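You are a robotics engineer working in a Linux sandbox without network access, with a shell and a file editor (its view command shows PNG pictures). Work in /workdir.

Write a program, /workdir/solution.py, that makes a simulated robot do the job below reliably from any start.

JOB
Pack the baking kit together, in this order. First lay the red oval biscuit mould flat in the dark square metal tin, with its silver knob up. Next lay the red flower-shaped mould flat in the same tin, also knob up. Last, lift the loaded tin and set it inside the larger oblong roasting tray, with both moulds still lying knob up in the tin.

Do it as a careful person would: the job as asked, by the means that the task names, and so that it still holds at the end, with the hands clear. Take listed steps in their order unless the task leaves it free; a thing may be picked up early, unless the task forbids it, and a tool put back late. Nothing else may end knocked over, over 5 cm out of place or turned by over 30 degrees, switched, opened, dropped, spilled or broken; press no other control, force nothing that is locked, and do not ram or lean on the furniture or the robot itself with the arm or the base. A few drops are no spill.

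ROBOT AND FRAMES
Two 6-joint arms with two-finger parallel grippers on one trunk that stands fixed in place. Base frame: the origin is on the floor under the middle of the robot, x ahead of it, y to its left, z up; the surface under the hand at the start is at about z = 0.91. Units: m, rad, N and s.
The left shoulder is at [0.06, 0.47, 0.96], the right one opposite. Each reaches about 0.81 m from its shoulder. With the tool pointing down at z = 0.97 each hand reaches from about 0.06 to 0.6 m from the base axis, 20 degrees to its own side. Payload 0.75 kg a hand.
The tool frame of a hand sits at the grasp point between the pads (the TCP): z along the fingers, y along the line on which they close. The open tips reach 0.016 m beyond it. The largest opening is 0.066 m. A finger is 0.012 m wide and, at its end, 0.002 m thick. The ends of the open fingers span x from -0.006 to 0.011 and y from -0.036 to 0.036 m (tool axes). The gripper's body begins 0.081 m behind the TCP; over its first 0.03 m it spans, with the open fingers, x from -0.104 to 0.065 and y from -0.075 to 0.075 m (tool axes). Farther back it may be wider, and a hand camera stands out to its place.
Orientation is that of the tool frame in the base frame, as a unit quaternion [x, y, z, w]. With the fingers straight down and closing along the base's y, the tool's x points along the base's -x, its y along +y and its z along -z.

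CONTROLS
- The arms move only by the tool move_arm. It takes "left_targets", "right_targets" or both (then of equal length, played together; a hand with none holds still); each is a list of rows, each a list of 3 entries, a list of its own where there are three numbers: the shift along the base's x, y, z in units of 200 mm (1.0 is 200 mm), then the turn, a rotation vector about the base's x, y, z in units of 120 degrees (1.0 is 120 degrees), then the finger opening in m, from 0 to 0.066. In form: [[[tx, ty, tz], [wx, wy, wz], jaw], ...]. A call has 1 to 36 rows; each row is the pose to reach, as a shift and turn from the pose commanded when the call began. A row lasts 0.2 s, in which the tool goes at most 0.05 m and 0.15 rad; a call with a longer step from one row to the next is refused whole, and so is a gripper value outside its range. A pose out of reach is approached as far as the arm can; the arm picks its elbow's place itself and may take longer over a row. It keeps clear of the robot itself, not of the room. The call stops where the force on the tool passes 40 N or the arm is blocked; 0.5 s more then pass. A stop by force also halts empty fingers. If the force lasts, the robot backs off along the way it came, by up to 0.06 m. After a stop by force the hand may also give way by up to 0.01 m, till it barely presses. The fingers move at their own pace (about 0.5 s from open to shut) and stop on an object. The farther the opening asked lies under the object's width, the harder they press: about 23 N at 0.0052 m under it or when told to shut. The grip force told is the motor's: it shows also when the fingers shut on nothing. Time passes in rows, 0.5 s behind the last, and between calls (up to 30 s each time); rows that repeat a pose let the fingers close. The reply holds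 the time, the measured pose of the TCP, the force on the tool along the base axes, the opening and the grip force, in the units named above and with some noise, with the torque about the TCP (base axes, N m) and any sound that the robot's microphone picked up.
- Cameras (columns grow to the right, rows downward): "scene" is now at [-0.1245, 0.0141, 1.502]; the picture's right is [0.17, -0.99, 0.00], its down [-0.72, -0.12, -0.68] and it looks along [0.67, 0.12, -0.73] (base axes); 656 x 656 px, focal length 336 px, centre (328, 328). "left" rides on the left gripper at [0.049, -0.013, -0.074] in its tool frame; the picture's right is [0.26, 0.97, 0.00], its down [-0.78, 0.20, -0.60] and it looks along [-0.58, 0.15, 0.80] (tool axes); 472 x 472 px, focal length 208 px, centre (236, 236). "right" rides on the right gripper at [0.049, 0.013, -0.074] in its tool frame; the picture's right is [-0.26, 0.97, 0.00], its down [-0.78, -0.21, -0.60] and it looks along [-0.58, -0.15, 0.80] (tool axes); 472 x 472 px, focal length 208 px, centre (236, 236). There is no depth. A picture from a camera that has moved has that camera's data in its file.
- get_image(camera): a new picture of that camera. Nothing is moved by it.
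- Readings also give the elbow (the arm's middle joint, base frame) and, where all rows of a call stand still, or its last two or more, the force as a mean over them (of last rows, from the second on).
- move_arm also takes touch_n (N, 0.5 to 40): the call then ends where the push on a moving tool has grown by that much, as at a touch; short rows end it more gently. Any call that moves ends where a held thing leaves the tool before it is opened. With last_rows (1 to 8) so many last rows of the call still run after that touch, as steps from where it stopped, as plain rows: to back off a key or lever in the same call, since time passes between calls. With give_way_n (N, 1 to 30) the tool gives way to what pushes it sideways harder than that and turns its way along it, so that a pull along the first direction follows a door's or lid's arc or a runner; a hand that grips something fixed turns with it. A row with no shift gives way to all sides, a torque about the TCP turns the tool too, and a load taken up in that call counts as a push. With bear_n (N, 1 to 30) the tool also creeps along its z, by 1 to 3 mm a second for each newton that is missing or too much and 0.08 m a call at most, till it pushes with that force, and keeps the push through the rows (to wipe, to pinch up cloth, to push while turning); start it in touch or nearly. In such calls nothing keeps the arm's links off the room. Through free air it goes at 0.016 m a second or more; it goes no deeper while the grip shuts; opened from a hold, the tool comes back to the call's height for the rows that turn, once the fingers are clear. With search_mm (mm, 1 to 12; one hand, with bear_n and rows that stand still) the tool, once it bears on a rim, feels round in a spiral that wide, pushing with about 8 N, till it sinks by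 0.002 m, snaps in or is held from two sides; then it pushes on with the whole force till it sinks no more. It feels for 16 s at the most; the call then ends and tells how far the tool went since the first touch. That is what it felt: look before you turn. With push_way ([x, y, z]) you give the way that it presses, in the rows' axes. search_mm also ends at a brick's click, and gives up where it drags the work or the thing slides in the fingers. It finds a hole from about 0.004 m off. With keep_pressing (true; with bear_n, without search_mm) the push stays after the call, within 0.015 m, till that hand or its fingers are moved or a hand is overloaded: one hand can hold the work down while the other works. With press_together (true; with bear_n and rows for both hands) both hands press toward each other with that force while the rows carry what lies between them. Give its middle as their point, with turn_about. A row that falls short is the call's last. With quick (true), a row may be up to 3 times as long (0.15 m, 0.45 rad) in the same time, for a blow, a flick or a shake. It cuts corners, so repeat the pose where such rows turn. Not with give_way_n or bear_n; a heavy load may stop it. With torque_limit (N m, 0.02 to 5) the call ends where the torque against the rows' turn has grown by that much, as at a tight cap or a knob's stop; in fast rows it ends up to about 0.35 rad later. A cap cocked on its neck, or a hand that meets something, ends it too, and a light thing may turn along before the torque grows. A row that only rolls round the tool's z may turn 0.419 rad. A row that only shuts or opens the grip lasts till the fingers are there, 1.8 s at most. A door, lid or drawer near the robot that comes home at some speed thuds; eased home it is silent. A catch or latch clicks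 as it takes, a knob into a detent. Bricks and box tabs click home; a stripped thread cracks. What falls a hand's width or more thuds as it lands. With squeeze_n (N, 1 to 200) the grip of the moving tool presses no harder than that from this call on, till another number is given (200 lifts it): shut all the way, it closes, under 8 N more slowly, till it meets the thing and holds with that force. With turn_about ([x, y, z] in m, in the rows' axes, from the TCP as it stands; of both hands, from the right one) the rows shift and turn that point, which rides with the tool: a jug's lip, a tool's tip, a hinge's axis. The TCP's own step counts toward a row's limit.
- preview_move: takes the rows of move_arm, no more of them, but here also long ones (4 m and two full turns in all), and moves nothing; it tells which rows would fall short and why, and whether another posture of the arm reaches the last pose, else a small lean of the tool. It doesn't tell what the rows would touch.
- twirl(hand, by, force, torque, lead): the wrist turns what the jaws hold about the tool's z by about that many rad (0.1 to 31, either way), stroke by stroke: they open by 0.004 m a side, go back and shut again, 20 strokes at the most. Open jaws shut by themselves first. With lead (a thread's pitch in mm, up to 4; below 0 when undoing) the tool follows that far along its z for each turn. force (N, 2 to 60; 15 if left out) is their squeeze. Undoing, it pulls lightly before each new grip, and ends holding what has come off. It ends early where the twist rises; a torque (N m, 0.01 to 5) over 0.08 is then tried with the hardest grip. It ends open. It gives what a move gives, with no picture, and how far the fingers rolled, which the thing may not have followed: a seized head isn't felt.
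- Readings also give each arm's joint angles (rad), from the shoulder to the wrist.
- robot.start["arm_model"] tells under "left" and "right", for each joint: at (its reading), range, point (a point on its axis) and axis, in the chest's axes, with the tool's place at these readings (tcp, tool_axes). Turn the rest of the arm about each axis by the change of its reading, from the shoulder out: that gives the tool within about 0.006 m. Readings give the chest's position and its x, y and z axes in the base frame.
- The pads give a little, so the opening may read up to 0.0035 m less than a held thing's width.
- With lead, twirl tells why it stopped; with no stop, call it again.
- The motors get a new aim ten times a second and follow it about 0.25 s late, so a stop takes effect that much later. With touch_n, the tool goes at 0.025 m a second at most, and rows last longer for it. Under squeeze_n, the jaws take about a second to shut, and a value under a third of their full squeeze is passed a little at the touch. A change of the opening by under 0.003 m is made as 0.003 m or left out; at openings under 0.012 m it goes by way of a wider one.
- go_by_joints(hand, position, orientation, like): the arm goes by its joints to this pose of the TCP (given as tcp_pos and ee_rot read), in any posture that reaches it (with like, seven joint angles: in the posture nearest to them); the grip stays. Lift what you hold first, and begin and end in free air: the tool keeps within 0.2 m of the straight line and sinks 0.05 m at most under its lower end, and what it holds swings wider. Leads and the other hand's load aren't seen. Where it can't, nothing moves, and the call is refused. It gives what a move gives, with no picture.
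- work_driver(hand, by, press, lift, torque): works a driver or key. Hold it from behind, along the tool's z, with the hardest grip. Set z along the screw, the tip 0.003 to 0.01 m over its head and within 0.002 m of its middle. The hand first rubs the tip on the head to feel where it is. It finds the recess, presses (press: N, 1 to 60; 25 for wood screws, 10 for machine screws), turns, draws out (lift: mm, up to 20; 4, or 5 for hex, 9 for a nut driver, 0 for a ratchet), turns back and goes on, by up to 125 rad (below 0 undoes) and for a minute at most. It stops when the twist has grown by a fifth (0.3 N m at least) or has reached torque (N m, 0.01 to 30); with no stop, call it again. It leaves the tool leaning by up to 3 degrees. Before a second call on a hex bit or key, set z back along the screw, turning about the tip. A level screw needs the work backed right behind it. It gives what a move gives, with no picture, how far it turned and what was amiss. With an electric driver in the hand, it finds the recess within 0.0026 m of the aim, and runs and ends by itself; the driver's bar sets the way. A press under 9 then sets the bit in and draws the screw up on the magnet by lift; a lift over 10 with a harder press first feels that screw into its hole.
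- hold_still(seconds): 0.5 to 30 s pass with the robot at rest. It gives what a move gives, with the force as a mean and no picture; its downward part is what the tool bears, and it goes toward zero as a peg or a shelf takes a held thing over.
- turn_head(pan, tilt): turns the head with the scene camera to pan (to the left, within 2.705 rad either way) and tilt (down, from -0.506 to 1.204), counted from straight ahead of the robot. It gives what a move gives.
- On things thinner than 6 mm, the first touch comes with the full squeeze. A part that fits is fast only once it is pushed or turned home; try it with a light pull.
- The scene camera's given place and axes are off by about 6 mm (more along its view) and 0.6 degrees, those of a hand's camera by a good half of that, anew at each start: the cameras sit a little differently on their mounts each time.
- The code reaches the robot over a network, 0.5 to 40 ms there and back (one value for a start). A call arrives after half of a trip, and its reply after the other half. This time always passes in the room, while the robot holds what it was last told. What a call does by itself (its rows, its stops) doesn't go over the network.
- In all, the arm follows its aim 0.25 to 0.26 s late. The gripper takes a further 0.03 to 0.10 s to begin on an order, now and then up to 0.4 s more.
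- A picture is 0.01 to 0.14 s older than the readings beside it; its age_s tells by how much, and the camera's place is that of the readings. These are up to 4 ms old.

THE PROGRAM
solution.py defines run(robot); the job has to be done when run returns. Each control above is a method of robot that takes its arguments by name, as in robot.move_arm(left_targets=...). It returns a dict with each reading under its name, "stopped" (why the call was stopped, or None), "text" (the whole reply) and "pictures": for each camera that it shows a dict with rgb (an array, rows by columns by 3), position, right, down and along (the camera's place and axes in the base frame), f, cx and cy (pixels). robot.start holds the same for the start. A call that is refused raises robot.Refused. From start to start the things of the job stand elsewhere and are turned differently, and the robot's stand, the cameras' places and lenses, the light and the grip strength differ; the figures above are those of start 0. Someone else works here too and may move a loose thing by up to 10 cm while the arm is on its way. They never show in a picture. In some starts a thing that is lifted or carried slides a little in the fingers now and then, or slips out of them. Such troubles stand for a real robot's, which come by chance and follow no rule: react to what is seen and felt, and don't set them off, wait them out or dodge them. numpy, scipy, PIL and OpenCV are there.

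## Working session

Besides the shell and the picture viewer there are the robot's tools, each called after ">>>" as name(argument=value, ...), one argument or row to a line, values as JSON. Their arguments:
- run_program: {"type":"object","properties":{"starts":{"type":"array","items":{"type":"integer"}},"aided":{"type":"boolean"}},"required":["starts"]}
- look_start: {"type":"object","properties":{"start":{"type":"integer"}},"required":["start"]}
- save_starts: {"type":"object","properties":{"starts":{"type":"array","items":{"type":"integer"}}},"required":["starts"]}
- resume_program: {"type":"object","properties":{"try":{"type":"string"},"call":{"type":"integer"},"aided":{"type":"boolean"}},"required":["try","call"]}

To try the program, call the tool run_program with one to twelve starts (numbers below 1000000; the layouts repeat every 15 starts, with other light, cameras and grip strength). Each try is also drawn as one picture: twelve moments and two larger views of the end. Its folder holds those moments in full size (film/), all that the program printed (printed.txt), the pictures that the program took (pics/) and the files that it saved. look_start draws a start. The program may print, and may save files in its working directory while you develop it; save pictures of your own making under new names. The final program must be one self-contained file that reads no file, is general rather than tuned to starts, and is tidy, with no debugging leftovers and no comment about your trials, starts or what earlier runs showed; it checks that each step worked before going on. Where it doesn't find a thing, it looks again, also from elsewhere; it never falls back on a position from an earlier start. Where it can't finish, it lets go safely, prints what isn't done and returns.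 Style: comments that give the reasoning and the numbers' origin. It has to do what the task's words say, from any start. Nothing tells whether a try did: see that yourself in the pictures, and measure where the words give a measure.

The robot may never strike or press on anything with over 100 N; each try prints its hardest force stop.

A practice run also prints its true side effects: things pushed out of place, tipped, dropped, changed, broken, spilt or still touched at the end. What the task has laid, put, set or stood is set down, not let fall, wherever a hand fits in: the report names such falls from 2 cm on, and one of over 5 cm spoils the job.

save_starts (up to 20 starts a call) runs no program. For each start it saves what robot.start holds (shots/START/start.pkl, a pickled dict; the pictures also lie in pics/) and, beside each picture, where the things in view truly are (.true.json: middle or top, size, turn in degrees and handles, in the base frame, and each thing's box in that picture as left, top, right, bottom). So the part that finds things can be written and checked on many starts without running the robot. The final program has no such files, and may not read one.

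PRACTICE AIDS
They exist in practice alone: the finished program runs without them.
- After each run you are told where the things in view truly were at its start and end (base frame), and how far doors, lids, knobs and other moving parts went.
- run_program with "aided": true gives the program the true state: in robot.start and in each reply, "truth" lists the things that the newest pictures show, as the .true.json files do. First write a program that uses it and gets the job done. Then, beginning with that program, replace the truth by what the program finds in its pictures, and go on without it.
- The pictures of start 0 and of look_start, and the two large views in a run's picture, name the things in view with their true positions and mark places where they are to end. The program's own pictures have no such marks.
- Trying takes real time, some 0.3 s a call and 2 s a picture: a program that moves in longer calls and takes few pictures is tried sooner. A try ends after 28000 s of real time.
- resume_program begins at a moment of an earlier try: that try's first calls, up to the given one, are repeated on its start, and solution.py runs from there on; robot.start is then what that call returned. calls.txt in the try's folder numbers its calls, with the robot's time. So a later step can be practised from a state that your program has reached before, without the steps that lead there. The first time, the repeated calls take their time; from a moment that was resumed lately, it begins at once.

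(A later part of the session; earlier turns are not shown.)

```bash
cd /workdir; cat dev/p6_job.py; cat dev/wrap.py
```

```text
# ---------------------------------------------------------------------------------------------
# Keeping track of the four things
# ---------------------------------------------------------------------------------------------
class Scene:
    """Where the things are, in the scene camera's frame; the hands are trued up to that."""

    def __init__(self, robot):
        self.robot, self.readings = robot, dict(robot.start)
        self.arms = [Arm(robot, name, self.readings) for name in ("right", "left")]
        self.mount = None                        # the scene camera's error, once measured
        self.tin = self.tray = None
        self.moulds = {}                         # poses by kind
        self.recognised = {}                     # where a hand camera last saw each kind
        self.tin_was_lifted = False
        self.missed = []                         # tool poses at which the tin's wall was missed

    @property
    def pans(self):
        return [(TIN, self.tin), (TRAY, self.tray)]

    @property
    def load(self):
        """The moulds that are in the tin, with their places in it."""
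        return {kind: inv(self.tin) @ mould for kind, mould in self.moulds.items()
                if outside(TIN, self.tin, mould[:3, 3]) < 0}

    def move_tin(self, tin):
        self.moulds.update({kind: tin @ place for kind, place in self.load.items()})
        self.tin = tin

    def overview(self):
        view = Overview(self.robot.get_image(camera="scene")["pictures"]["scene"])
        if self.mount is not None:
            view.camera = view.camera @ self.mount
        for arm in self.arms:
            arm.hide_in(view)
        return view

    def survey(self):
        """Withdraw the hands and find everything anew."""
        for arm in self.arms:
            arm.park()
        for pan, tilt in ((0.0, 0.85), (0.35, 1.0), (-0.35, 0.7)):
            self.readings.update(self.robot.turn_head(pan=pan, tilt=tilt))
            view = self.overview()
            if self.find_pans(view):
                break
        else:
            raise Setback("the tin and the tray can't both be seen")
        self.name_moulds(view)
        if len(self.moulds) < 2:
            self.search_by_hand()
        middle = (self.moulds[OVAL][:3, 3] + self.moulds[FLOWER][:3, 3]) / 2
        if self.tin_was_lifted and outside(TRAY, self.tray, middle) < 0.17:   # may overlap the tray
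            self.inspect_load(middle)

    def find_pans(self, view):
        tray = find_tray(view)
        if tray is None:
            return False
        hide_tray(view, tray)
        tin = find_tin(view)
        if tin is None and not self.tin_was_lifted:
            return False
        if self.mount is None:
            fix = levelling(view, [(TIN, tin), (TRAY, tray)])
            self.mount = inv(view.camera) @ fix @ view.camera
            tin, tray, view.camera = fix @ tin, fix @ tray, fix @ view.camera
        self.tray = view.on_counter(tray)
        if tin is not None:
            self.tin = view.on_counter(tin)
        return True

    def name_moulds(self, view):
        """From afar the shapes differ little, so the two are named as a pair."""
        def unlike(mould, kind):
            known = kind in self.recognised and apart(self.recognised[kind], mould.pose[kind]) < 0.03
            return mould.misfit[kind] - 0.005 * known

        def by_a_wall(mould):                    # which may hide a part of it
            return any(outside(*pan, mould.pose[OVAL][:3, 3]) < 0.08 for pan in self.pans)

        found = [mould for mould in find_moulds(view, self.pans, [0.005, 0.02, 0.02])
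                 if mould.knob_up or by_a_wall(mould)]
        pairs = [(a, b) for a, b in permutations(found, 2)
                 if apart(a.pose[OVAL], b.pose[FLOWER]) > MOULD_RADIUS]
        pair = min(pairs, key=lambda two: unlike(two[0], OVAL) + unlike(two[1], FLOWER), default=())
        self.moulds = {}
        for kind, mould in zip((OVAL, FLOWER), pair):
            frame = view.on_counter(mould.pose[kind])
            self.moulds[kind] = view.along_sight(frame, FLOOR * (outside(TIN, self.tin, frame[:3, 3]) < 0))

    def search_by_hand(self):
        """A mould may lie hidden by a wall: look into both pans and behind them."""
        for frame, beyond in ((self.tin, 0), (self.tray, 0), (self.tin, 0.17), (self.tray, 0.2)):
            point = frame[:3, 3] + [beyond, 0, 0]
            arm = nearer(self.arms, point)
            arm.hover(point, arm.bearing(point))
            self.sight_moulds(arm.look(), OVAL, FLOWER)
            arm.park()
            if len(self.moulds) == 2:
                return
        raise Setback("the moulds aren't both seen knob up")

    def sight_moulds(self, view, *kinds):
        """Measure these moulds in a hand camera's view. Gives whether all show, knob up."""
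        seen = {}
        for mould in find_moulds(view, self.pans, [0.02, 0.15, 0.15]):
            kind, unlikely = sorted(mould.misfit, key=mould.misfit.get)
            # The two outlines differ by 1.5 to 2 mm on average.
            if mould.knob_up and mould.misfit[kind] < min(0.0012, 0.7 * mould.misfit[unlikely]):
                seen.setdefault(kind, mould.pose[kind])
        self.recognised.update(seen)
        self.moulds.update({kind: seen[kind] for kind in kinds if kind in seen})
        return all(kind in seen for kind in kinds)

    def look_down_on(self, arm, pan, heading, off_centre=0):
        """True up a hand by looking at a pan, turned the way in which it is to work.

        From over a pan's middle its outline tells the camera's place to some 2 mm.
        """
        known = dict(self.pans)[pan]
        for aside, higher in ((0.0, 0.08), (0.4, 0.10), (-0.4, 0.06)):
            arm.hover(known[:3, 3] + off_centre, heading + aside, pan.half[0] + higher, known[:3, 2])
            view = self.hand_view(arm)
            fit = refit_pan(view, pan, fit_pan(view, pan, known, ARM_DOUBT, arm.tool[:3, 3], 10))
            if fit.score > FOUND:
                arm.true_up(fit.pose, known)
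                return
        raise Setback(f"the {pan.name} isn't where it was")

    def hand_view(self, arm):
        view = arm.look()
        for other in self.arms:
            if other is not arm and other.holding:
                other.hide_in(view)
        return view

    def look_at_wall(self, arm):
        """True up a hand once more from close above the tin, where a tilt matters little."""
        fit = fit_pan(self.hand_view(arm), TIN, self.tin, [0.005, 0.005, 0.002, 0.015, 0.015, 0.015],
                      arm.tool[:3, 3], 10)
        if fit.score > FOUND:
            arm.true_up(fit.pose, self.tin)

    def inspect_load(self, middle):
        """Over the tray the tin is dark on dark and may lie askew, so a hand camera looks at it.

        The moulds lie on its floor and give its height and tilt; its own edges give the rest.
        """
        arm = nearer(self.arms, (middle + self.tray[:3, 3]) / 2)
        heading = arm.bearing(middle)
        self.look_down_on(arm, TRAY, heading)
        for aside in (0.0, 0.6, -0.6):
            arm.hover(middle + 0.04 * ahead(heading + aside), heading + aside)    # clear of the fingers
            view = arm.look()
            if not self.sight_moulds(view, OVAL, FLOWER):
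                continue
            both = self.moulds[OVAL] + self.moulds[FLOWER]
            plane = pose(both[:3, 3] / 2 - FLOOR * UP, turn(np.cross(UP, unit(both[:3, 2]))))
            hide_tray(view, self.tray)
            fit = refit_pan(view, TIN, likeliest(fit_pan(view, TIN, guess, 0.7 * ARM_DOUBT, reach=8)
                                                 for guess in scan_for_tin(view, plane)))
            if fit.score > FOUND:
                self.tin = fit.pose
                arm.park()
                return
        raise Setback("the tin isn't seen with both moulds knob up in it")

    def follow_tray(self, view):
        """Note where the tray is, if someone has moved it; then mask it in the view."""
        unmasked = view.free.copy()
        view.hide(corners(TIN, self.tin), 5)
        tray = find_tray(view, self.tray)
        if tray is not self.tray:
            self.tray = view.on_counter(tray)
        view.free = unmasked
        hide_tray(view, self.tray)

    def follow_pans(self):
        """Whether someone has moved a pan since it was last seen; if so, note where to."""
        view, tin, tray = self.overview(), self.tin, self.tray
        self.follow_tray(view)
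        seen = find_tin(view, tin, self.load)
        if seen is not tin:
            self.move_tin(view.on_counter(seen))
        return self.tin is not tin or self.tray is not tray

    def fit_held_tin(self, arm, sag):
        """Look at the tray and at the tin in a hand, in which it may have tipped by `sag`."""
        view = self.overview()
        self.follow_tray(view)
        grip = arm.tool[:3, 3]
        fit = fit_pan(view, TIN, self.tin, [0.005, 0.005, 0.003, sag, sag, 0.03], grip, load=self.load)
        if fit.score < 0.4:
            return self.tin
        # The picture gives the line of sight; the height at the grip is better known from the arm.
        return view.along_sight(fit.pose, (grip - to_base(fit.pose, to_local(self.tin, grip)))[2])

    def tin_is_seated(self):
        """With one edge on the tray's rim the tin would slope by 0.23 and lie 23 mm higher."""
        return (outside(TRAY, self.tray, self.tin[:3, 3]) < 0 and tilt_of(self.tin) < 0.12
                and self.tin[2, 3] < COUNTER + FLOOR + 0.02)


# ---------------------------------------------------------------------------------------------
# Laying a mould in the tin
# ---------------------------------------------------------------------------------------------
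def goals_for(scene, kind, mould):
    """Places in the tin and, as a second choice, places from which another grip gets it there."""
    other = FLOWER if kind == OVAL else OVAL
    yield places_in_tin(scene.tin, scene.moulds[other] if other in scene.load else None)
    yield places_on_the_way(scene.arms, mould, scene.moulds[other], scene.pans)


def plan_pick(scene, kind, arms):
    for goals in goals_for(scene, kind, scene.moulds[kind]):
        plan = plan_mould(arms, scene.moulds[kind], goals, scene.pans)
        if plan:
            return plan
    raise Setback(f"the {kind} is out of reach")


def pick_mould(scene, kind):
    """Take a mould by its knob. Gives the arm and the lean of its grip."""
    arm, heading, lean = plan_pick(scene, kind, scene.arms)
    scene.look_down_on(arm, TIN, arm.bearing(scene.tin[:3, 3]))
    arm.jaw = KNOB_JAW
    for height, short in ((0.07, 0.03), (0.10, 0.0)):
        tool = knob_grip(scene.moulds[kind], heading, lean)
        arm.move(arm.within_reach(shifted(tool, height * UP - short * ahead(heading))))
        if scene.sight_moulds(arm.look(), kind):
            break
    else:
        raise Setback(f"the {kind} isn't seen knob up where it was")
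    mould = scene.moulds[kind]
    _, heading, lean = plan_pick(scene, kind, [arm])
    tool = knob_grip(mould, heading, lean)
    arm.move(arm.within_reach(shifted(tool, 0.06 * UP)))
    if scene.follow_pans():
        raise Setback("a pan has been moved")
    # A last look with the finger tips 12 mm over the knob.
    arm.move_exactly(shifted(tool, 0.022 * UP), within=0.006)
    if not scene.sight_moulds(arm.look(), kind) or apart(scene.moulds[kind], mould) > 0.015:
        raise Setback(f"the {kind} has been moved")
    arm.grip(knob_grip(scene.moulds[kind], heading, lean), 2 * KNOB_RADIUS, f"the {kind}'s knob")
    return arm, lean


def lay_mould(scene, kind):
    """Bring a mould to the tin. Gives whether it got there, and not just nearer."""
    arm, lean = pick_mould(scene, kind)
    origin = scene.moulds.pop(kind)
    for _ in range(4):
        places = (best_place(arm, lean, origin, goals, scene.pans) for goals in goals_for(scene, kind, origin))
        _, goal, tool = next((place for place in places if place[0] < np.inf), (None, None, None))
        if goal is None:
            raise Setback(f"there is no place within reach for the {kind}")
        # It travels just 14 mm over the rims in its way, so that it can't fall far.
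        path = np.linspace(arm.tool[:3, 3], tool[:3, 3], 30)
        over_tray = outside(TRAY, scene.tray, path).min() < MOULD_RADIUS + 0.025
        rim = max(corners(pan, frame)[:, 2].max() for pan, frame in scene.pans if pan is TIN or over_tray)
        above = shifted(tool, (rim + 0.014 - goal[2, 3]) * UP)
        arm.rise(above[2, 3])
        arm.move(arm.within_reach(above), 0.1)
        if not scene.follow_pans():
            break
    arm.set_down(tool, KNOB_JAW)
    scene.moulds[kind] = scene.recognised[kind] = goal
    scene.sight_moulds(arm.look(), kind)
    if tilt_of(inv(goal) @ scene.moulds[kind]) > 0.14:      # on the other mould's edge it is 0.2
        raise Setback(f"the {kind} doesn't lie flat")
    return kind in scene.load


# ---------------------------------------------------------------------------------------------
# Setting the tin in the tray
# ---------------------------------------------------------------------------------------------
def grip_tin(scene, hold, in_mid_air):
    arm, tool = hold.arm, scene.tin @ hold.grip
    # Over the very middle of a held tin this hand would touch the other one.
    scene.look_down_on(arm, TIN, heading_of(tool), in_mid_air * (tool - scene.tin)[:3, 3] / 2)
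    arm.move(arm.within_reach(scene.tin @ shifted(hold.grip, 0.065 * UP)))
    scene.look_at_wall(arm)
    # A last look with the finger tips 15 mm over the rim.
    arm.jaw = WALL_JAW
    arm.move_exactly(arm.within_reach(scene.tin @ shifted(hold.grip, 0.042 * UP)), within=0.005)
    if not in_mid_air and scene.follow_pans():
        raise Setback("a pan has been moved")
    try:
        arm.grip(tool, WALL, "the tin's wall")
    except Setback:
        scene.missed.append(tool)
        raise


def steer_tin(scene, arm, goal):
    held = inv(arm.tool) @ scene.tin
    try:
        arm.move_exactly(arm.within_reach(goal @ inv(held)), 0.08, 0.005)
    finally:                                     # if it slips out, it comes down about there
        scene.move_tin(arm.tool @ held)


def carry_tin(scene, arm, goal, sag=0.03):
    """Move the held tin, then see where it and the tray are. Gives its worst corner's miss."""
    steer_tin(scene, arm, goal)
    scene.move_tin(scene.fit_held_tin(arm, sag))
    return np.abs(corners(TIN, scene.tin) - corners(TIN, goal)).max()


def lift_tin(scene, arm):
    carry_tin(scene, arm, shifted(scene.tin, (COUNTER + TIN_LIFT - scene.tin[2, 3]) * UP), sag=0.07)
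    if tilt_of(scene.tin) > 0.05:                # that would use up half of the clearance
        carry_tin(scene, arm, level(scene.tin, TIN_LIFT))


def hand_over(scene, giver, leg):
    taker = leg.hold.arm
    grip_tin(scene, leg.hold, in_mid_air=True)
    held = inv(taker.tool) @ scene.tin
    taker.support = leg.goal @ inv(held)                    # the tin's old place is out of its reach
    taker.move(shifted(taker.tool, 0.015 * UP), 0.05)       # the load makes an arm sink that far
    giver.set_jaw(WALL_JAW)
    giver.rise(giver.tool[2, 3] + 0.06)
    giver.park()
    scene.move_tin(taker.tool @ held)


def lower_tin(scene, arm, seat):
    """Lower the tin into the tray and let go. Gives False, and keeps hold, if it catches.

    An edge on the tray's rim blocks the hand, or levers its fingers 1 to 2 mm apart.
    """
    gap = arm.gap
    try:
        steer_tin(scene, arm, shifted(seat, 0.012 * UP))
    except Setback:
        if arm.holding:
            return False
        raise
    if arm.gap > gap + 0.001:
        return False
    arm.set_down(seat @ inv(scene.tin) @ arm.tool, 0.02)
    return True


def set_tin(scene):
    holds = holds_on_tin(scene.arms, scene.tin, scene.tray, scene.moulds.values(), scene.missed)
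    hold = plan_tin(scene.arms, holds, scene.tin, scene.tray)[0].hold
    grip_tin(scene, hold, in_mid_air=False)
    scene.tin_was_lifted = True
    aside = 0.0                                  # from the tray's middle line
    for _ in range(6):
        lift_tin(scene, hold.arm)
        tray = scene.tray
        leg, *later = plan_tin(scene.arms, [(0, hold)], scene.tin, tray)
        goal = shifted(leg.goal, aside * tray[:3, 1])
        for _ in range(4):
            miss = carry_tin(scene, hold.arm, level(goal, TIN_LIFT))
            if miss < (0.015 if later else 0.007) or scene.tray is not tray:
                break
        if later:
            hand_over(scene, hold.arm, later[0])
            hold = later[0].hold
        elif scene.tray is tray:
            if lower_tin(scene, hold.arm, goal):
                return
            aside = -aside or 0.012              # it caught on one of the long sides: try both
    raise Setback("the tin doesn't go into the tray")


# ---------------------------------------------------------------------------------------------
# The job
# ---------------------------------------------------------------------------------------------
def run(robot):
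    scene, done = Scene(robot), set()
    steps = [OVAL, FLOWER, TIN.name]
    for _ in range(12):                          # three steps, a last look, and room for setbacks
        try:
            for arm in scene.arms:
                arm.let_go()
            scene.survey()
            # A mould counts once it was seen to lie flat, and for as long as it stays in the tin.
            done &= set(scene.load)
            if scene.tin_is_seated():
                done.add(TIN.name)
            step = next((step for step in steps if step not in done), None)
            if step is None:
                print("The kit is packed.")
                return
            if step == TIN.name:
                set_tin(scene)
            elif lay_mould(scene, step):
                done.add(step)
        except (Setback, robot.Refused) as setback:
            print(f"Setback: {setback}.")
    for arm in scene.arms:
        with suppress(Setback, robot.Refused):
            arm.let_go()
            arm.park()
    print("Not in place:", ", ".join(step for step in steps if step not in done) or "(unchecked)")


# ======== development wrapper ========
import pickle as _pk, time as _tm, traceback as _tb, sys as _sys, os as _os
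np.set_printoptions(precision=3,suppress=True,linewidth=220)
_NAMES={'brownie tray':'tin','roasting tray':'tray','oval biscuit mould':'oval mould','flower biscuit mould':'flower mould'}
_T={}; _LOG=[]; _TXT=[]; _IMS={}; _ST={'n':0,'pic':0,'cam':''}
def _say(*a): _TXT.append(' '.join(str(x) for x in a))
def _mm(v): return '['+' '.join('%d'%round(1000*x) for x in v)+']'
def _dg(v): return '['+' '.join('%.1f'%np.degrees(x) for x in v)+']'
def _upd(things):
    for t in things or []:
        if isinstance(t,dict) and t.get('name') in _NAMES:
            p=t.get('centre') or t.get('top')
            if p: _T[_NAMES[t['name']]]=flat(p,np.radians(t.get('yaw',0)),p[2]-({'tin':.02,'tray':.025}.get(_NAMES[t['name']],.015) if 'centre' in t else .004))
class _Proxy:
    def __init__(s,r): s._r=r; s.start=r.start; s.Refused=r.Refused; _upd(r.start.get('truth')); _LOG.append(('start',{},_pack(r.start)))
    def __getattr__(s,name):
        f=getattr(s._r,name)
        def g(**kw):
            rep=f(**kw); _ST['n']+=1; _upd(rep.get('truth')); _LOG.append((name,kw,_pack(rep)))
            fr=_sys._getframe(1); who=[]
            while fr and fr.f_code.co_name!='run': who.append(fr.f_code.co_name); fr=fr.f_back
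            who='/'.join(w for w in who[::-1] if w not in('send','picture','move'))
            if name=='get_image': _ST['pic']=_ST['n']; _ST['cam']=kw['camera']; _IMS[_ST['n']]=np.array(rep['pictures'][kw['camera']]['rgb'],np.uint8); _say(_ST['n'],'PIC',kw['camera'],who)
            elif name=='move_arm':
                h='left' if 'left_targets' in kw else 'right'; r=kw[h+'_targets']
                _say(_ST['n'],'t%.0f'%rep['time_s'],h[0],who,len(r),'by',_mm(np.array(r[-1][0])*.2),_dg(np.array(r[-1][1])*2.094),'at',_mm(rep[h+'_tcp_pos']),'gap %.1f'%(1e3*rep[h+'_finger_gap']),'F',np.round(rep[h+'_contact_force']).astype(int),rep['stopped'] or '',*[l for l in rep['text'].split('\n') if 'sound' in l.lower() or 'short' in l.lower()])
            return rep
        return g
def _pack(rep):
    d=dict(rep); d['pictures']={c:{**p,'rgb':cv2.imencode('.png',np.asarray(p['rgb'],np.uint8))[1]} for c,p in (rep.get('pictures') or {}).items()}; return d
def _draw(view,P,col):
    im=_IMS.get(_ST['pic'])
    if im is None: return
    for u,v in view.project(P):
        if 0<=u<im.shape[1] and 0<=v<im.shape[0]: im[int(v),int(u)]=col; im[int(v),max(int(u)-1,0)]=col if im.shape[0]<600 else im[int(v),max(int(u)-1,0)]
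def _err(name,F):
    if name not in _T: return ''
    return 'err '+_mm(F[:3,3]-_T[name][:3,3])+(' yaw %.1f'%np.degrees(wrap(yaw_of(F)-yaw_of(_T[name]),np.pi/2)) if name in('tin','tray') else '')
_fit_pan=fit_pan
def fit_pan(view,pan,guess,*a,**k):
    f=_fit_pan(view,pan,guess,*a,**k); _say('    fit',pan.name,'%.2f'%f.score,np.round(f.support,2),'at',_mm(f.pose[:3,3]),'yaw %.0f tilt %.1f'%(np.degrees(yaw_of(f.pose)),np.degrees(tilt_of(f.pose))),'moved',_mm(f.pose[:3,3]-guess[:3,3]),_dg(turn_between(guess,f.pose)),_err(pan.name,f.pose))
    if f.score>.6 or _sys._getframe(1).f_code.co_name[0]!='<': _draw(view,to_base(f.pose,pan_edges(pan,f.pose,view).point[::1 if _ST['cam']!='scene' else 2]),(255,255,0) if pan is TIN else (0,255,255))
    return f
_find_moulds=find_moulds
def find_moulds(view,*a,**k):
    ms=_find_moulds(view,*a,**k)
    for m in ms:
        m=m._replace(pose=m.pose[min(m.misfit,key=m.misfit.get)])
        kind=min((OVAL,FLOWER),key=lambda q:apart(_T[q],m.pose) if q in _T else 9)
        _say('    mould o%.2f f%.2f'%(m.misfit[OVAL]*1e3,m.misfit[FLOWER]*1e3),'up',int(m.knob_up),'at',_mm(m.pose[:3,3]),'tilt %.1f'%np.degrees(tilt_of(m.pose)),kind[:4] if kind in _T else '',_err(kind,m.pose)); _draw(view,to_base(m.pose,np.linspace([0,0,0],[0,0,.03],30)),(0,255,0))
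    return ms
_print=print
def print(*a): _say('PRINT',*a); _print(_ST['n'],*a)
_run=run
def run(robot):
    try: _run(_Proxy(robot))
    except Exception: _say(_tb.format_exc()); raise
    finally:
        open('debug.txt','w').write('\n'.join(_TXT)+'\n')
        if getattr(robot,'replay',False) is not True: _pk.dump(_LOG,open('log.pkl','wb'))
        _pk.dump({n:cv2.imencode('.jpg',im[...,::-1],[1,92])[1] for n,im in _IMS.items()},open('marks.pkl','wb'))
```

```bash
cd /workdir; cat dev/show.sh; ls runs | tail -15; grep -n "PRINT\|stopped\|force" runs/017_start202/debug.txt | cut -c1-260; echo; grep -n "PRINT" runs/017_start203/debug.txt | cut -c1-260
```

```text
#!/bin/bash
# show.sh run from to
awk -v a=$2 -v b=$3 '/^[0-9]+ /{n=$1} n>=a && n<=b' /workdir/runs/$1/debug.txt | sed 's/pack_mould/pm/; s/pack_tin/pt/; s/move_exactly/mx/; s/look_down_on/ldo/; s/^    / /' | cut -c1-${4:-175}
016_start26
016_start33
016_start44
017_start200
017_start201
017_start202
017_start203
017_start204
017_start205
017_start206
017_start207
017_start208
017_start209
017_start210
017_start211
119:73 t104 r set_tin/lift_tin/carry_tin/steer_tin/move_exactly 5 by [0 0 77] [0.0 0.0 0.0] at [243 -279 1002] gap 0.0 F [1 1 3] stopped in row 5 (right hand): the held thing left the tool; the commanded pose is now the measured one
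120:PRINT Setback: the right arm stopped: stopped in row 5 (right hand): the held thing left the tool; the commanded pose is now the measured one.
186:111 t168 r set_tin/lower_tin/set_down 4 by [0 -1 -18] [-0.3 0.3 -0.3] at [354 24 934] gap 3.4 F [ 8 10  4] stopped in row 4 (right hand): the force on the tool passed its limit at 42 N (the readings are from after the stop); the commanded pose is now the m
223:PRINT The kit is packed.

119:PRINT Setback: the right arm stopped: stopped in row 10 (right hand): the held thing left the tool; the commanded pose is now the measured one.
166:PRINT Setback: the right hand is empty.
265:PRINT The kit is packed.
```

```bash
cd /workdir; dev/show.sh 017_start202 66 125 210
```

```text
66 t95 r set_tin/grip_tin 5 by [-93 35 -89] [20.2 -3.5 2.4] at [252 -280 1002] gap 66.0 F [10  6  4] 
67 PIC right set_tin/grip_tin/look_at_wall/hand_view/look
 fit tin 0.69 [0.24 0.8  0.82  nan] at [337 -267 909] yaw 4 tilt 0.2 moved [0 -1 -1] [-0.2 -0.0 0.1] err [-5 -3 -1] yaw 0.2
68 t97 r set_tin/grip_tin/mx 3 by [-5 1 -23] [0.8 -0.2 0.1] at [244 -278 977] gap 30.0 F [11  6  3] 
69 PIC scene set_tin/grip_tin/follow_pans/overview
 fit tin 0.98 [0.99 0.96 1.    nan 0.99] at [337 -265 911] yaw 4 tilt 0.0 moved [0 0 1] [-0.0 -0.0 0.0] err [-5 -1 1] yaw 0.1
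70 t99 r set_tin/grip_tin/grip 4 by [2 0 -31] [-0.4 0.0 -0.1] at [245 -278 951] gap 30.0 F [0 0 7] 
71 t100 r set_tin/grip_tin/grip/mx 2 by [1 -1 -15] [-0.8 0.8 -0.0] at [246 -278 936] gap 30.0 F [0 1 7] 
72 t102 r set_tin/grip_tin/grip/set_jaw 4 by [0 0 0] [0.0 0.0 0.0] at [246 -278 936] gap 3.4 F [2 1 9] 
73 t104 r set_tin/lift_tin/carry_tin/steer_tin/mx 5 by [0 0 77] [0.0 0.0 0.0] at [243 -279 1002] gap 0.0 F [1 1 3] stopped in row 5 (right hand): the held thing left the tool; the commanded pose is now the meas
PRINT Setback: the right arm stopped: stopped in row 5 (right hand): the held thing left the tool; the commanded pose is now the measured one.
74 t105 r let_go/set_jaw 4 by [0 0 0] [0.0 0.0 0.0] at [243 -279 1002] gap 25.0 F [0 0 3] 
75 t106 r survey/park/rise/mx 2 by [0 0 15] [0.0 0.0 0.0] at [242 -280 1011] gap 25.0 F [ 0  1 -9] 
76 t107 r survey/park/rise/mx 2 by [2 1 6] [0.5 -0.8 -0.2] at [244 -278 1017] gap 25.0 F [  2   1 -10] 
77 t112 r survey/park 19 by [16 -311 103] [-13.1 16.6 -94.9] at [261 -587 1127] gap 25.0 F [ -8   4 -12] 
79 PIC scene survey/overview
 fit tray 0.90 [0.93 0.68 0.96 0.98] at [433 60 911] yaw 18 tilt 0.1 moved [5 4 1] [0.1 -0.1 0.4] err [-8 -3 1] yaw -0.6
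 fit tin 0.98 [0.99 0.96 1.   0.99] at [333 -267 911] yaw 4 tilt 0.2 moved [-2 0 1] [-0.1 -0.1 0.7] err [-6 -1 1] yaw -0.3
 fit tin 0.98 [0.99 0.96 1.   0.99] at [332 -266 913] yaw 4 tilt 0.1 moved [20 6 3] [0.1 0.0 0.7] err [-7 0 3] yaw -0.3
 fit tin 0.99 [0.99 1.   1.   0.99] at [331 -265 914] yaw 3 tilt 0.2 moved [-3 -43 4] [0.1 0.1 3.3] err [-8 1 4] yaw -0.7
 fit tin 0.37 [-0.01  0.61  0.27  0.55] at [260 -273 912] yaw 7 tilt 0.3 moved [6 2 2] [0.1 -0.3 -1.7] err [-79 -7 2] yaw 3.3
 fit tin 0.35 [0.11 0.22 0.61 0.39] at [252 -267 913] yaw -4 tilt 0.2 moved [-1 -1 3] [-0.1 -0.2 2.1] err [-87 -1 3] yaw -7.9
 mould o2.88 f3.37 up 0 at [802 -118 910] tilt 0.2 oval err [429 116 -4]
 mould o0.94 f2.07 up 1 at [370 -237 914] tilt 0.5 oval err [-3 -3 0]
 mould o2.21 f0.96 up 1 at [314 -308 910] tilt 0.5 flow err [-1 -4 -4]
80 t121 r survey/inspect_load/ldo/hover 19 by [78 548 -11] [13.6 -15.0 34.7] at [338 -43 1110] gap 66.0 F [-10 -18 -10] 
81 PIC right survey/inspect_load/ldo/hand_view/look
 fit tray 0.87 [0.8  0.98 0.81 0.99] at [446 49 903] yaw 19 tilt 2.6 moved [13 -11 -7] [-2.4 -0.9 0.9] err [5 -14 -7] yaw 0.3
 fit tray 0.87 [0.81 0.98 0.79 0.99] at [446 49 903] yaw 19 tilt 2.8 moved [0 0 0] [-0.2 0.0 0.0] err [5 -14 -7] yaw 0.3
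82 t124 r survey/inspect_load/hover 8 by [9 -235 -20] [-17.8 10.6 1.5] at [351 -272 1088] gap 66.0 F [14 10  6] 
83 PIC right survey/inspect_load/look
 mould o1.94 f0.23 up 1 at [302 -308 918] tilt 1.5 flow err [-13 -4 4]
 mould o0.40 f2.00 up 1 at [360 -240 920] tilt 1.9 oval err [-13 -6 6]
 mould o1.97 f3.20 up 0 at [699 -126 945] tilt 16.4 oval err [326 108 31]
 mould o2.55 f2.81 up 0 at [764 -99 892] tilt 7.4 oval err [391 135 -22]
 mould o1.56 f2.50 up 0 at [697 -126 948] tilt 10.6 oval err [324 108 34]
 fit tin 0.99 [0.98 0.99 0.99 0.99] at [326 -271 913] yaw 3 tilt 2.0 moved [-1 -1 -2] [-0.6 0.1 -0.1] err [-13 -5 3] yaw -1.1
 fit tin 0.99 [0.98 0.99 0.99 0.99] at [326 -271 913] yaw 3 tilt 2.0 moved [27 1 -3] [-0.7 0.1 -0.2] err [-13 -5 3] yaw -1.2
 fit tin 0.16 [0.1  0.3  0.12 0.12] at [448 -271 910] yaw -2 tilt 1.3 moved [0 2 -2] [-0.0 -0.3 0.6] err [109 -5 0] yaw -6.4
 fit tin 0.18 [0.39 0.06 0.22 0.14] at [452 -218 912] yaw -34 tilt 1.5 moved [0 -4 1] [0.1 -0.1 -0.9] err [113 48 2] yaw -37.9
 fit tin 0.13 [ 0.45  0.1   0.18 -0.03] at [460 -245 909] yaw -32 tilt 2.1 moved [5 0 -2] [-0.1 0.5 0.6] err [121 21 -1] yaw -36.4
 fit tin 0.99 [0.98 0.99 0.99 0.99] at [326 -271 913] yaw 3 tilt 2.1 moved [0 0 0] [-0.3 -0.0 -0.0] err [-13 -5 3] yaw -1.2
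84 t130 r survey/inspect_load/park 12 by [-91 -318 32] [1.6 -0.7 -37.1] at [258 -592 1126] gap 66.0 F [ -7   6 -11] 
85 t135 r set_tin/grip_tin/ldo/hover 19 by [76 279 -33] [-0.2 2.7 92.9] at [332 -317 1093] gap 66.0 F [-11  -6 -10] 
86 PIC right set_tin/grip_tin/ldo/hand_view/look
 fit tin 0.98 [0.96 0.96 1.   0.99] at [338 -280 906] yaw 4 tilt 3.3 moved [12 -9 -7] [-2.2 -0.6 1.6] err [-1 -14 -4] yaw 0.5
 fit tin 0.98 [0.96 0.96 1.   0.99] at [338 -280 906] yaw 4 tilt 3.5 moved [0 0 0] [-0.1 0.2 -0.0] err [-1 -14 -4] yaw 0.5
87 t137 r set_tin/grip_tin 5 by [-91 38 -89] [20.8 -5.8 2.4] at [242 -279 1006] gap 66.0 F [11  6  6] 
88 PIC right set_tin/grip_tin/look_at_wall/hand_view/look
 fit tin 0.53 [-0.13  0.66  0.72   nan] at [324 -273 911] yaw 3 tilt 2.5 moved [-2 -2 -2] [-0.4 0.4 0.5] err [-15 -7 1] yaw -0.7
89 t138 r set_tin/grip_tin/mx 3 by [-3 -3 -26] [0.3 0.1 0.2] at [238 -281 980] gap 30.0 F [7 6 5] 
90 PIC scene set_tin/grip_tin/follow_pans/overview
 fit tin 0.98 [0.94 0.96 1.    nan 0.99] at [330 -267 915] yaw 3 tilt 1.9 moved [3 4 2] [-0.0 -0.1 0.1] err [-9 -1 5] yaw -1.0
91 t141 r set_tin/grip_tin/grip 4 by [0 -2 -31] [-0.3 0.5 -0.3] at [238 -282 954] gap 30.0 F [0 0 8] 
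92 t142 r set_tin/grip_tin/grip/mx 2 by [-1 0 -15] [-0.5 0.6 0.2] at [237 -283 938] gap 30.0 F [0 0 8] 
93 t143 r set_tin/grip_tin/grip/set_jaw 4 by [0 0 0] [0.0 0.0 0.0] at [237 -283 937] gap 3.2 F [1 0 8] 
94 t145 r set_tin/lift_tin/carry_tin/steer_tin/mx 5 by [0 0 74] [0.0 0.0 0.0] at [236 -283 997] gap 3.0 F [  1   3 -14] 
95 t146 r set_tin/lift_tin/carry_tin/steer_tin/mx 2 by [2 0 14] [1.7 -2.3 -0.0] at [238 -285 1011] gap 3.0 F [  1   3 -12] 
96 PIC scene set_tin/lift_tin/carry_tin/fit_held_tin/overview
 fit tin 0.97 [0.99 0.93 1.    nan 0.99] at [327 -267 990] yaw 3 tilt 1.0 moved [1 7 3] [0.3 -2.4 0.7] err [-8 1 4] yaw 0.0
97 t152 r set_tin/carry_tin/steer_tin/mx 21 by [114 300 -3] [0.8 0.5 15.4] at [354 15 1007] gap 2.7 F [-16 -22 -11] 
98 PIC scene set_tin/carry_tin/fit_held_tin/overview
 fit tin 0.51 [ 0.41  0.84 -0.06   nan   nan] at [437 52 986] yaw 17 tilt 0.2 moved [1 -8 -2] [-0.8 0.6 -1.0] err [-7 -6 8] yaw -0.6
99 t155 r set_tin/carry_tin/steer_tin/mx 2 by [-2 7 1] [-0.1 0.2 1.0] at [352 22 1007] gap 2.7 F [-16 -24 -12] 
100 PIC scene set_tin/carry_tin/fit_held_tin/overview
 fit tin 0.47 [0.15 0.76 0.03  nan  nan] at [433 58 985] yaw 18 tilt 0.3 moved [0 0 -1] [-0.2 0.2 0.4] err [-8 -7 8] yaw -0.5
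101 t158 r set_tin/lower_tin/steer_tin/mx 4 by [0 2 -60] [0.2 -0.1 -0.1] at [352 25 956] gap 2.9 F [ 7  9 10] 
102 t159 r set_tin/lower_tin/steer_tin/mx 2 by [0 -2 -9] [-0.4 0.2 -0.3] at [352 26 956] gap 3.2 F [12 13 17] 
103 t160 r set_tin/lower_tin/steer_tin/mx 2 by [0 -2 -9] [-1.2 0.5 0.3] at [351 26 956] gap 2.9 F [-2 -3 12] 
104 t161 r set_tin/lower_tin/steer_tin/mx 2 by [0 -2 -9] [-1.3 0.6 0.0] at [350 25 956] gap 2.7 F [-3 -2 14] 
105 t162 r set_tin/lower_tin/steer_tin/mx 2 by [1 -2 -9] [-1.2 0.6 -0.1] at [350 25 956] gap 2.6 F [ -9 -12  13] 
106 t163 r set_tin/lower_tin/set_down/mx 2 by [1 -2 -9] [-1.0 0.4 -0.2] at [350 25 956] gap 2.7 F [-12 -16  17] 
107 t164 r set_tin/lower_tin/set_down/mx 2 by [1 -2 -9] [-0.6 0.1 -0.0] at [351 25 956] gap 2.9 F [-10 -11  27] 
108 t164 r set_tin/lower_tin/set_down/mx 2 by [1 -2 -9] [-0.7 0.2 -0.2] at [352 26 956] gap 3.1 F [-7 -7 32] 
109 t165 r set_tin/lower_tin/set_down/mx 2 by [0 -2 -8] [-0.8 0.3 -0.0] at [352 25 952] gap 3.6 F [-4  0 34] 
110 t166 r set_tin/lower_tin/set_down/mx 2 by [-1 -2 -4] [-0.6 0.2 0.4] at [351 25 947] gap 3.1 F [ 0  4 37] 
111 t168 r set_tin/lower_tin/set_down 4 by [0 -1 -18] [-0.3 0.3 -0.3] at [354 24 934] gap 3.4 F [ 8 10  4] stopped in row 4 (right hand): the force on the tool passed its limit at 42 N (the readings are from af
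112 t169 r set_tin/lower_tin/set_down/set_jaw 4 by [0 0 0] [0.0 0.0 0.0] at [354 24 934] gap 20.3 F [-6 -7 -4] 
113 t171 r set_tin/lower_tin/set_down/rise/mx 5 by [0 0 79] [0.0 0.0 0.0] at [354 24 1002] gap 20.3 F [-6 -9 -8] 
114 t172 r set_tin/lower_tin/set_down/rise/mx 2 by [-1 -1 12] [1.0 -0.5 -0.2] at [355 25 1008] gap 20.3 F [ 3  3 -6] 
115 t173 r survey/park/rise/mx 2 by [0 0 5] [0.0 0.0 0.0] at [354 26 1017] gap 20.3 F [-3 -5 -8] 
116 t178 r survey/park 22 by [-94 -616 103] [-16.7 18.6 -109.0] at [258 -591 1145] gap 20.3 F [ -8   6 -11] 
118 PIC scene survey/overview
 fit tray 0.93 [0.96 0.99 0.82 0.98] at [433 60 909] yaw 19 tilt 0.3 moved [1 0 -1] [0.2 -0.3 0.5] err [-8 -3 -1] yaw -0.5
 fit tin 0.72 [0.74 0.6  0.88 0.65] at [424 71 887] yaw 19 tilt 1.2 moved [-3 2 -23] [-0.3 1.1 -1.8] err [-20 3 -27] yaw 1.2
 fit tin 0.33 [ 0.82  0.1  -0.18  0.63] at [662 60 914] yaw 8 tilt 0.4 moved [2 12 4] [0.4 -0.0 -1.2] err [218 -8 0] yaw -10.2
 fit tin 0.36 [0.4  0.05 0.28 0.79] at [764 300 910] yaw 13 tilt 0.2 moved [0 -4 0] [-0.1 0.1 0.5] err [320 232 -4] yaw -5.5
 fit tin 0.61 [0.3  0.52 0.79 0.7 ] at [416 69 924] yaw 18 tilt 0.8 moved [17 10 14] [-0.4 0.7 0.3] err [-28 1 10] yaw 0.3
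 fit tin 0.34 [0.87 0.37 0.06 0.11] at [666 -32 911] yaw 0 tilt 0.4 moved [0 2 1] [-0.1 -0.3 0.4] err [222 -100 -3] yaw -17.6
 mould o1.06 f2.25 up 1 at [472 107 910] tilt 0.7 oval err [4 -1 -8]
 mould o2.29 f1.34 up 1 at [434 24 909] tilt 0.8 flow err [4 -2 -9]
119 t182 l survey/inspect_load/ldo/hover/measure_mount 2 by [0 0 0] [0.1 0.3 0.0] at [258 591 1123] gap 66.0 F [0 0 0] 
120 PIC left survey/inspect_load/ldo/hover/measure_mount
121 t184 l survey/inspect_load/ldo/hover/measure_mount 6 by [0 0 0] [0.0 0.4 28.6] at [256 591 1123] gap 66.0 F [-7 -3 -8] 
122 PIC left survey/inspect_load/ldo/hover/measure_mount
123 t188 l survey/inspect_load/ldo/hover 16 by [111 -461 15] [-2.2 -9.3 -74.4] at [369 131 1134] gap 66.0 F [-16  17 -17] 
124 PIC left survey/inspect_load/ldo/hand_view/look
 fit tray 0.87 [0.68 1.   1.   0.75] at [434 67 904] yaw 17 tilt 1.5 moved [1 7 -6] [0.8 1.2 -1.4] err [-7 4 -6] yaw -1.8
 fit tray 0.87 [0.68 1.   1.   0.76] at [434 68 905] yaw 17 tilt 2.0 moved [0 0 1] [0.0 0.5 -0.0] err [-7 5 -5] yaw -1.9
125 t190 l survey/inspect_load/hover 3 by [56 -25 -59] [-3.6 -2.8 -2.2] at [423 102 1081] gap 66.0 F [ 3 -4  8] 
```

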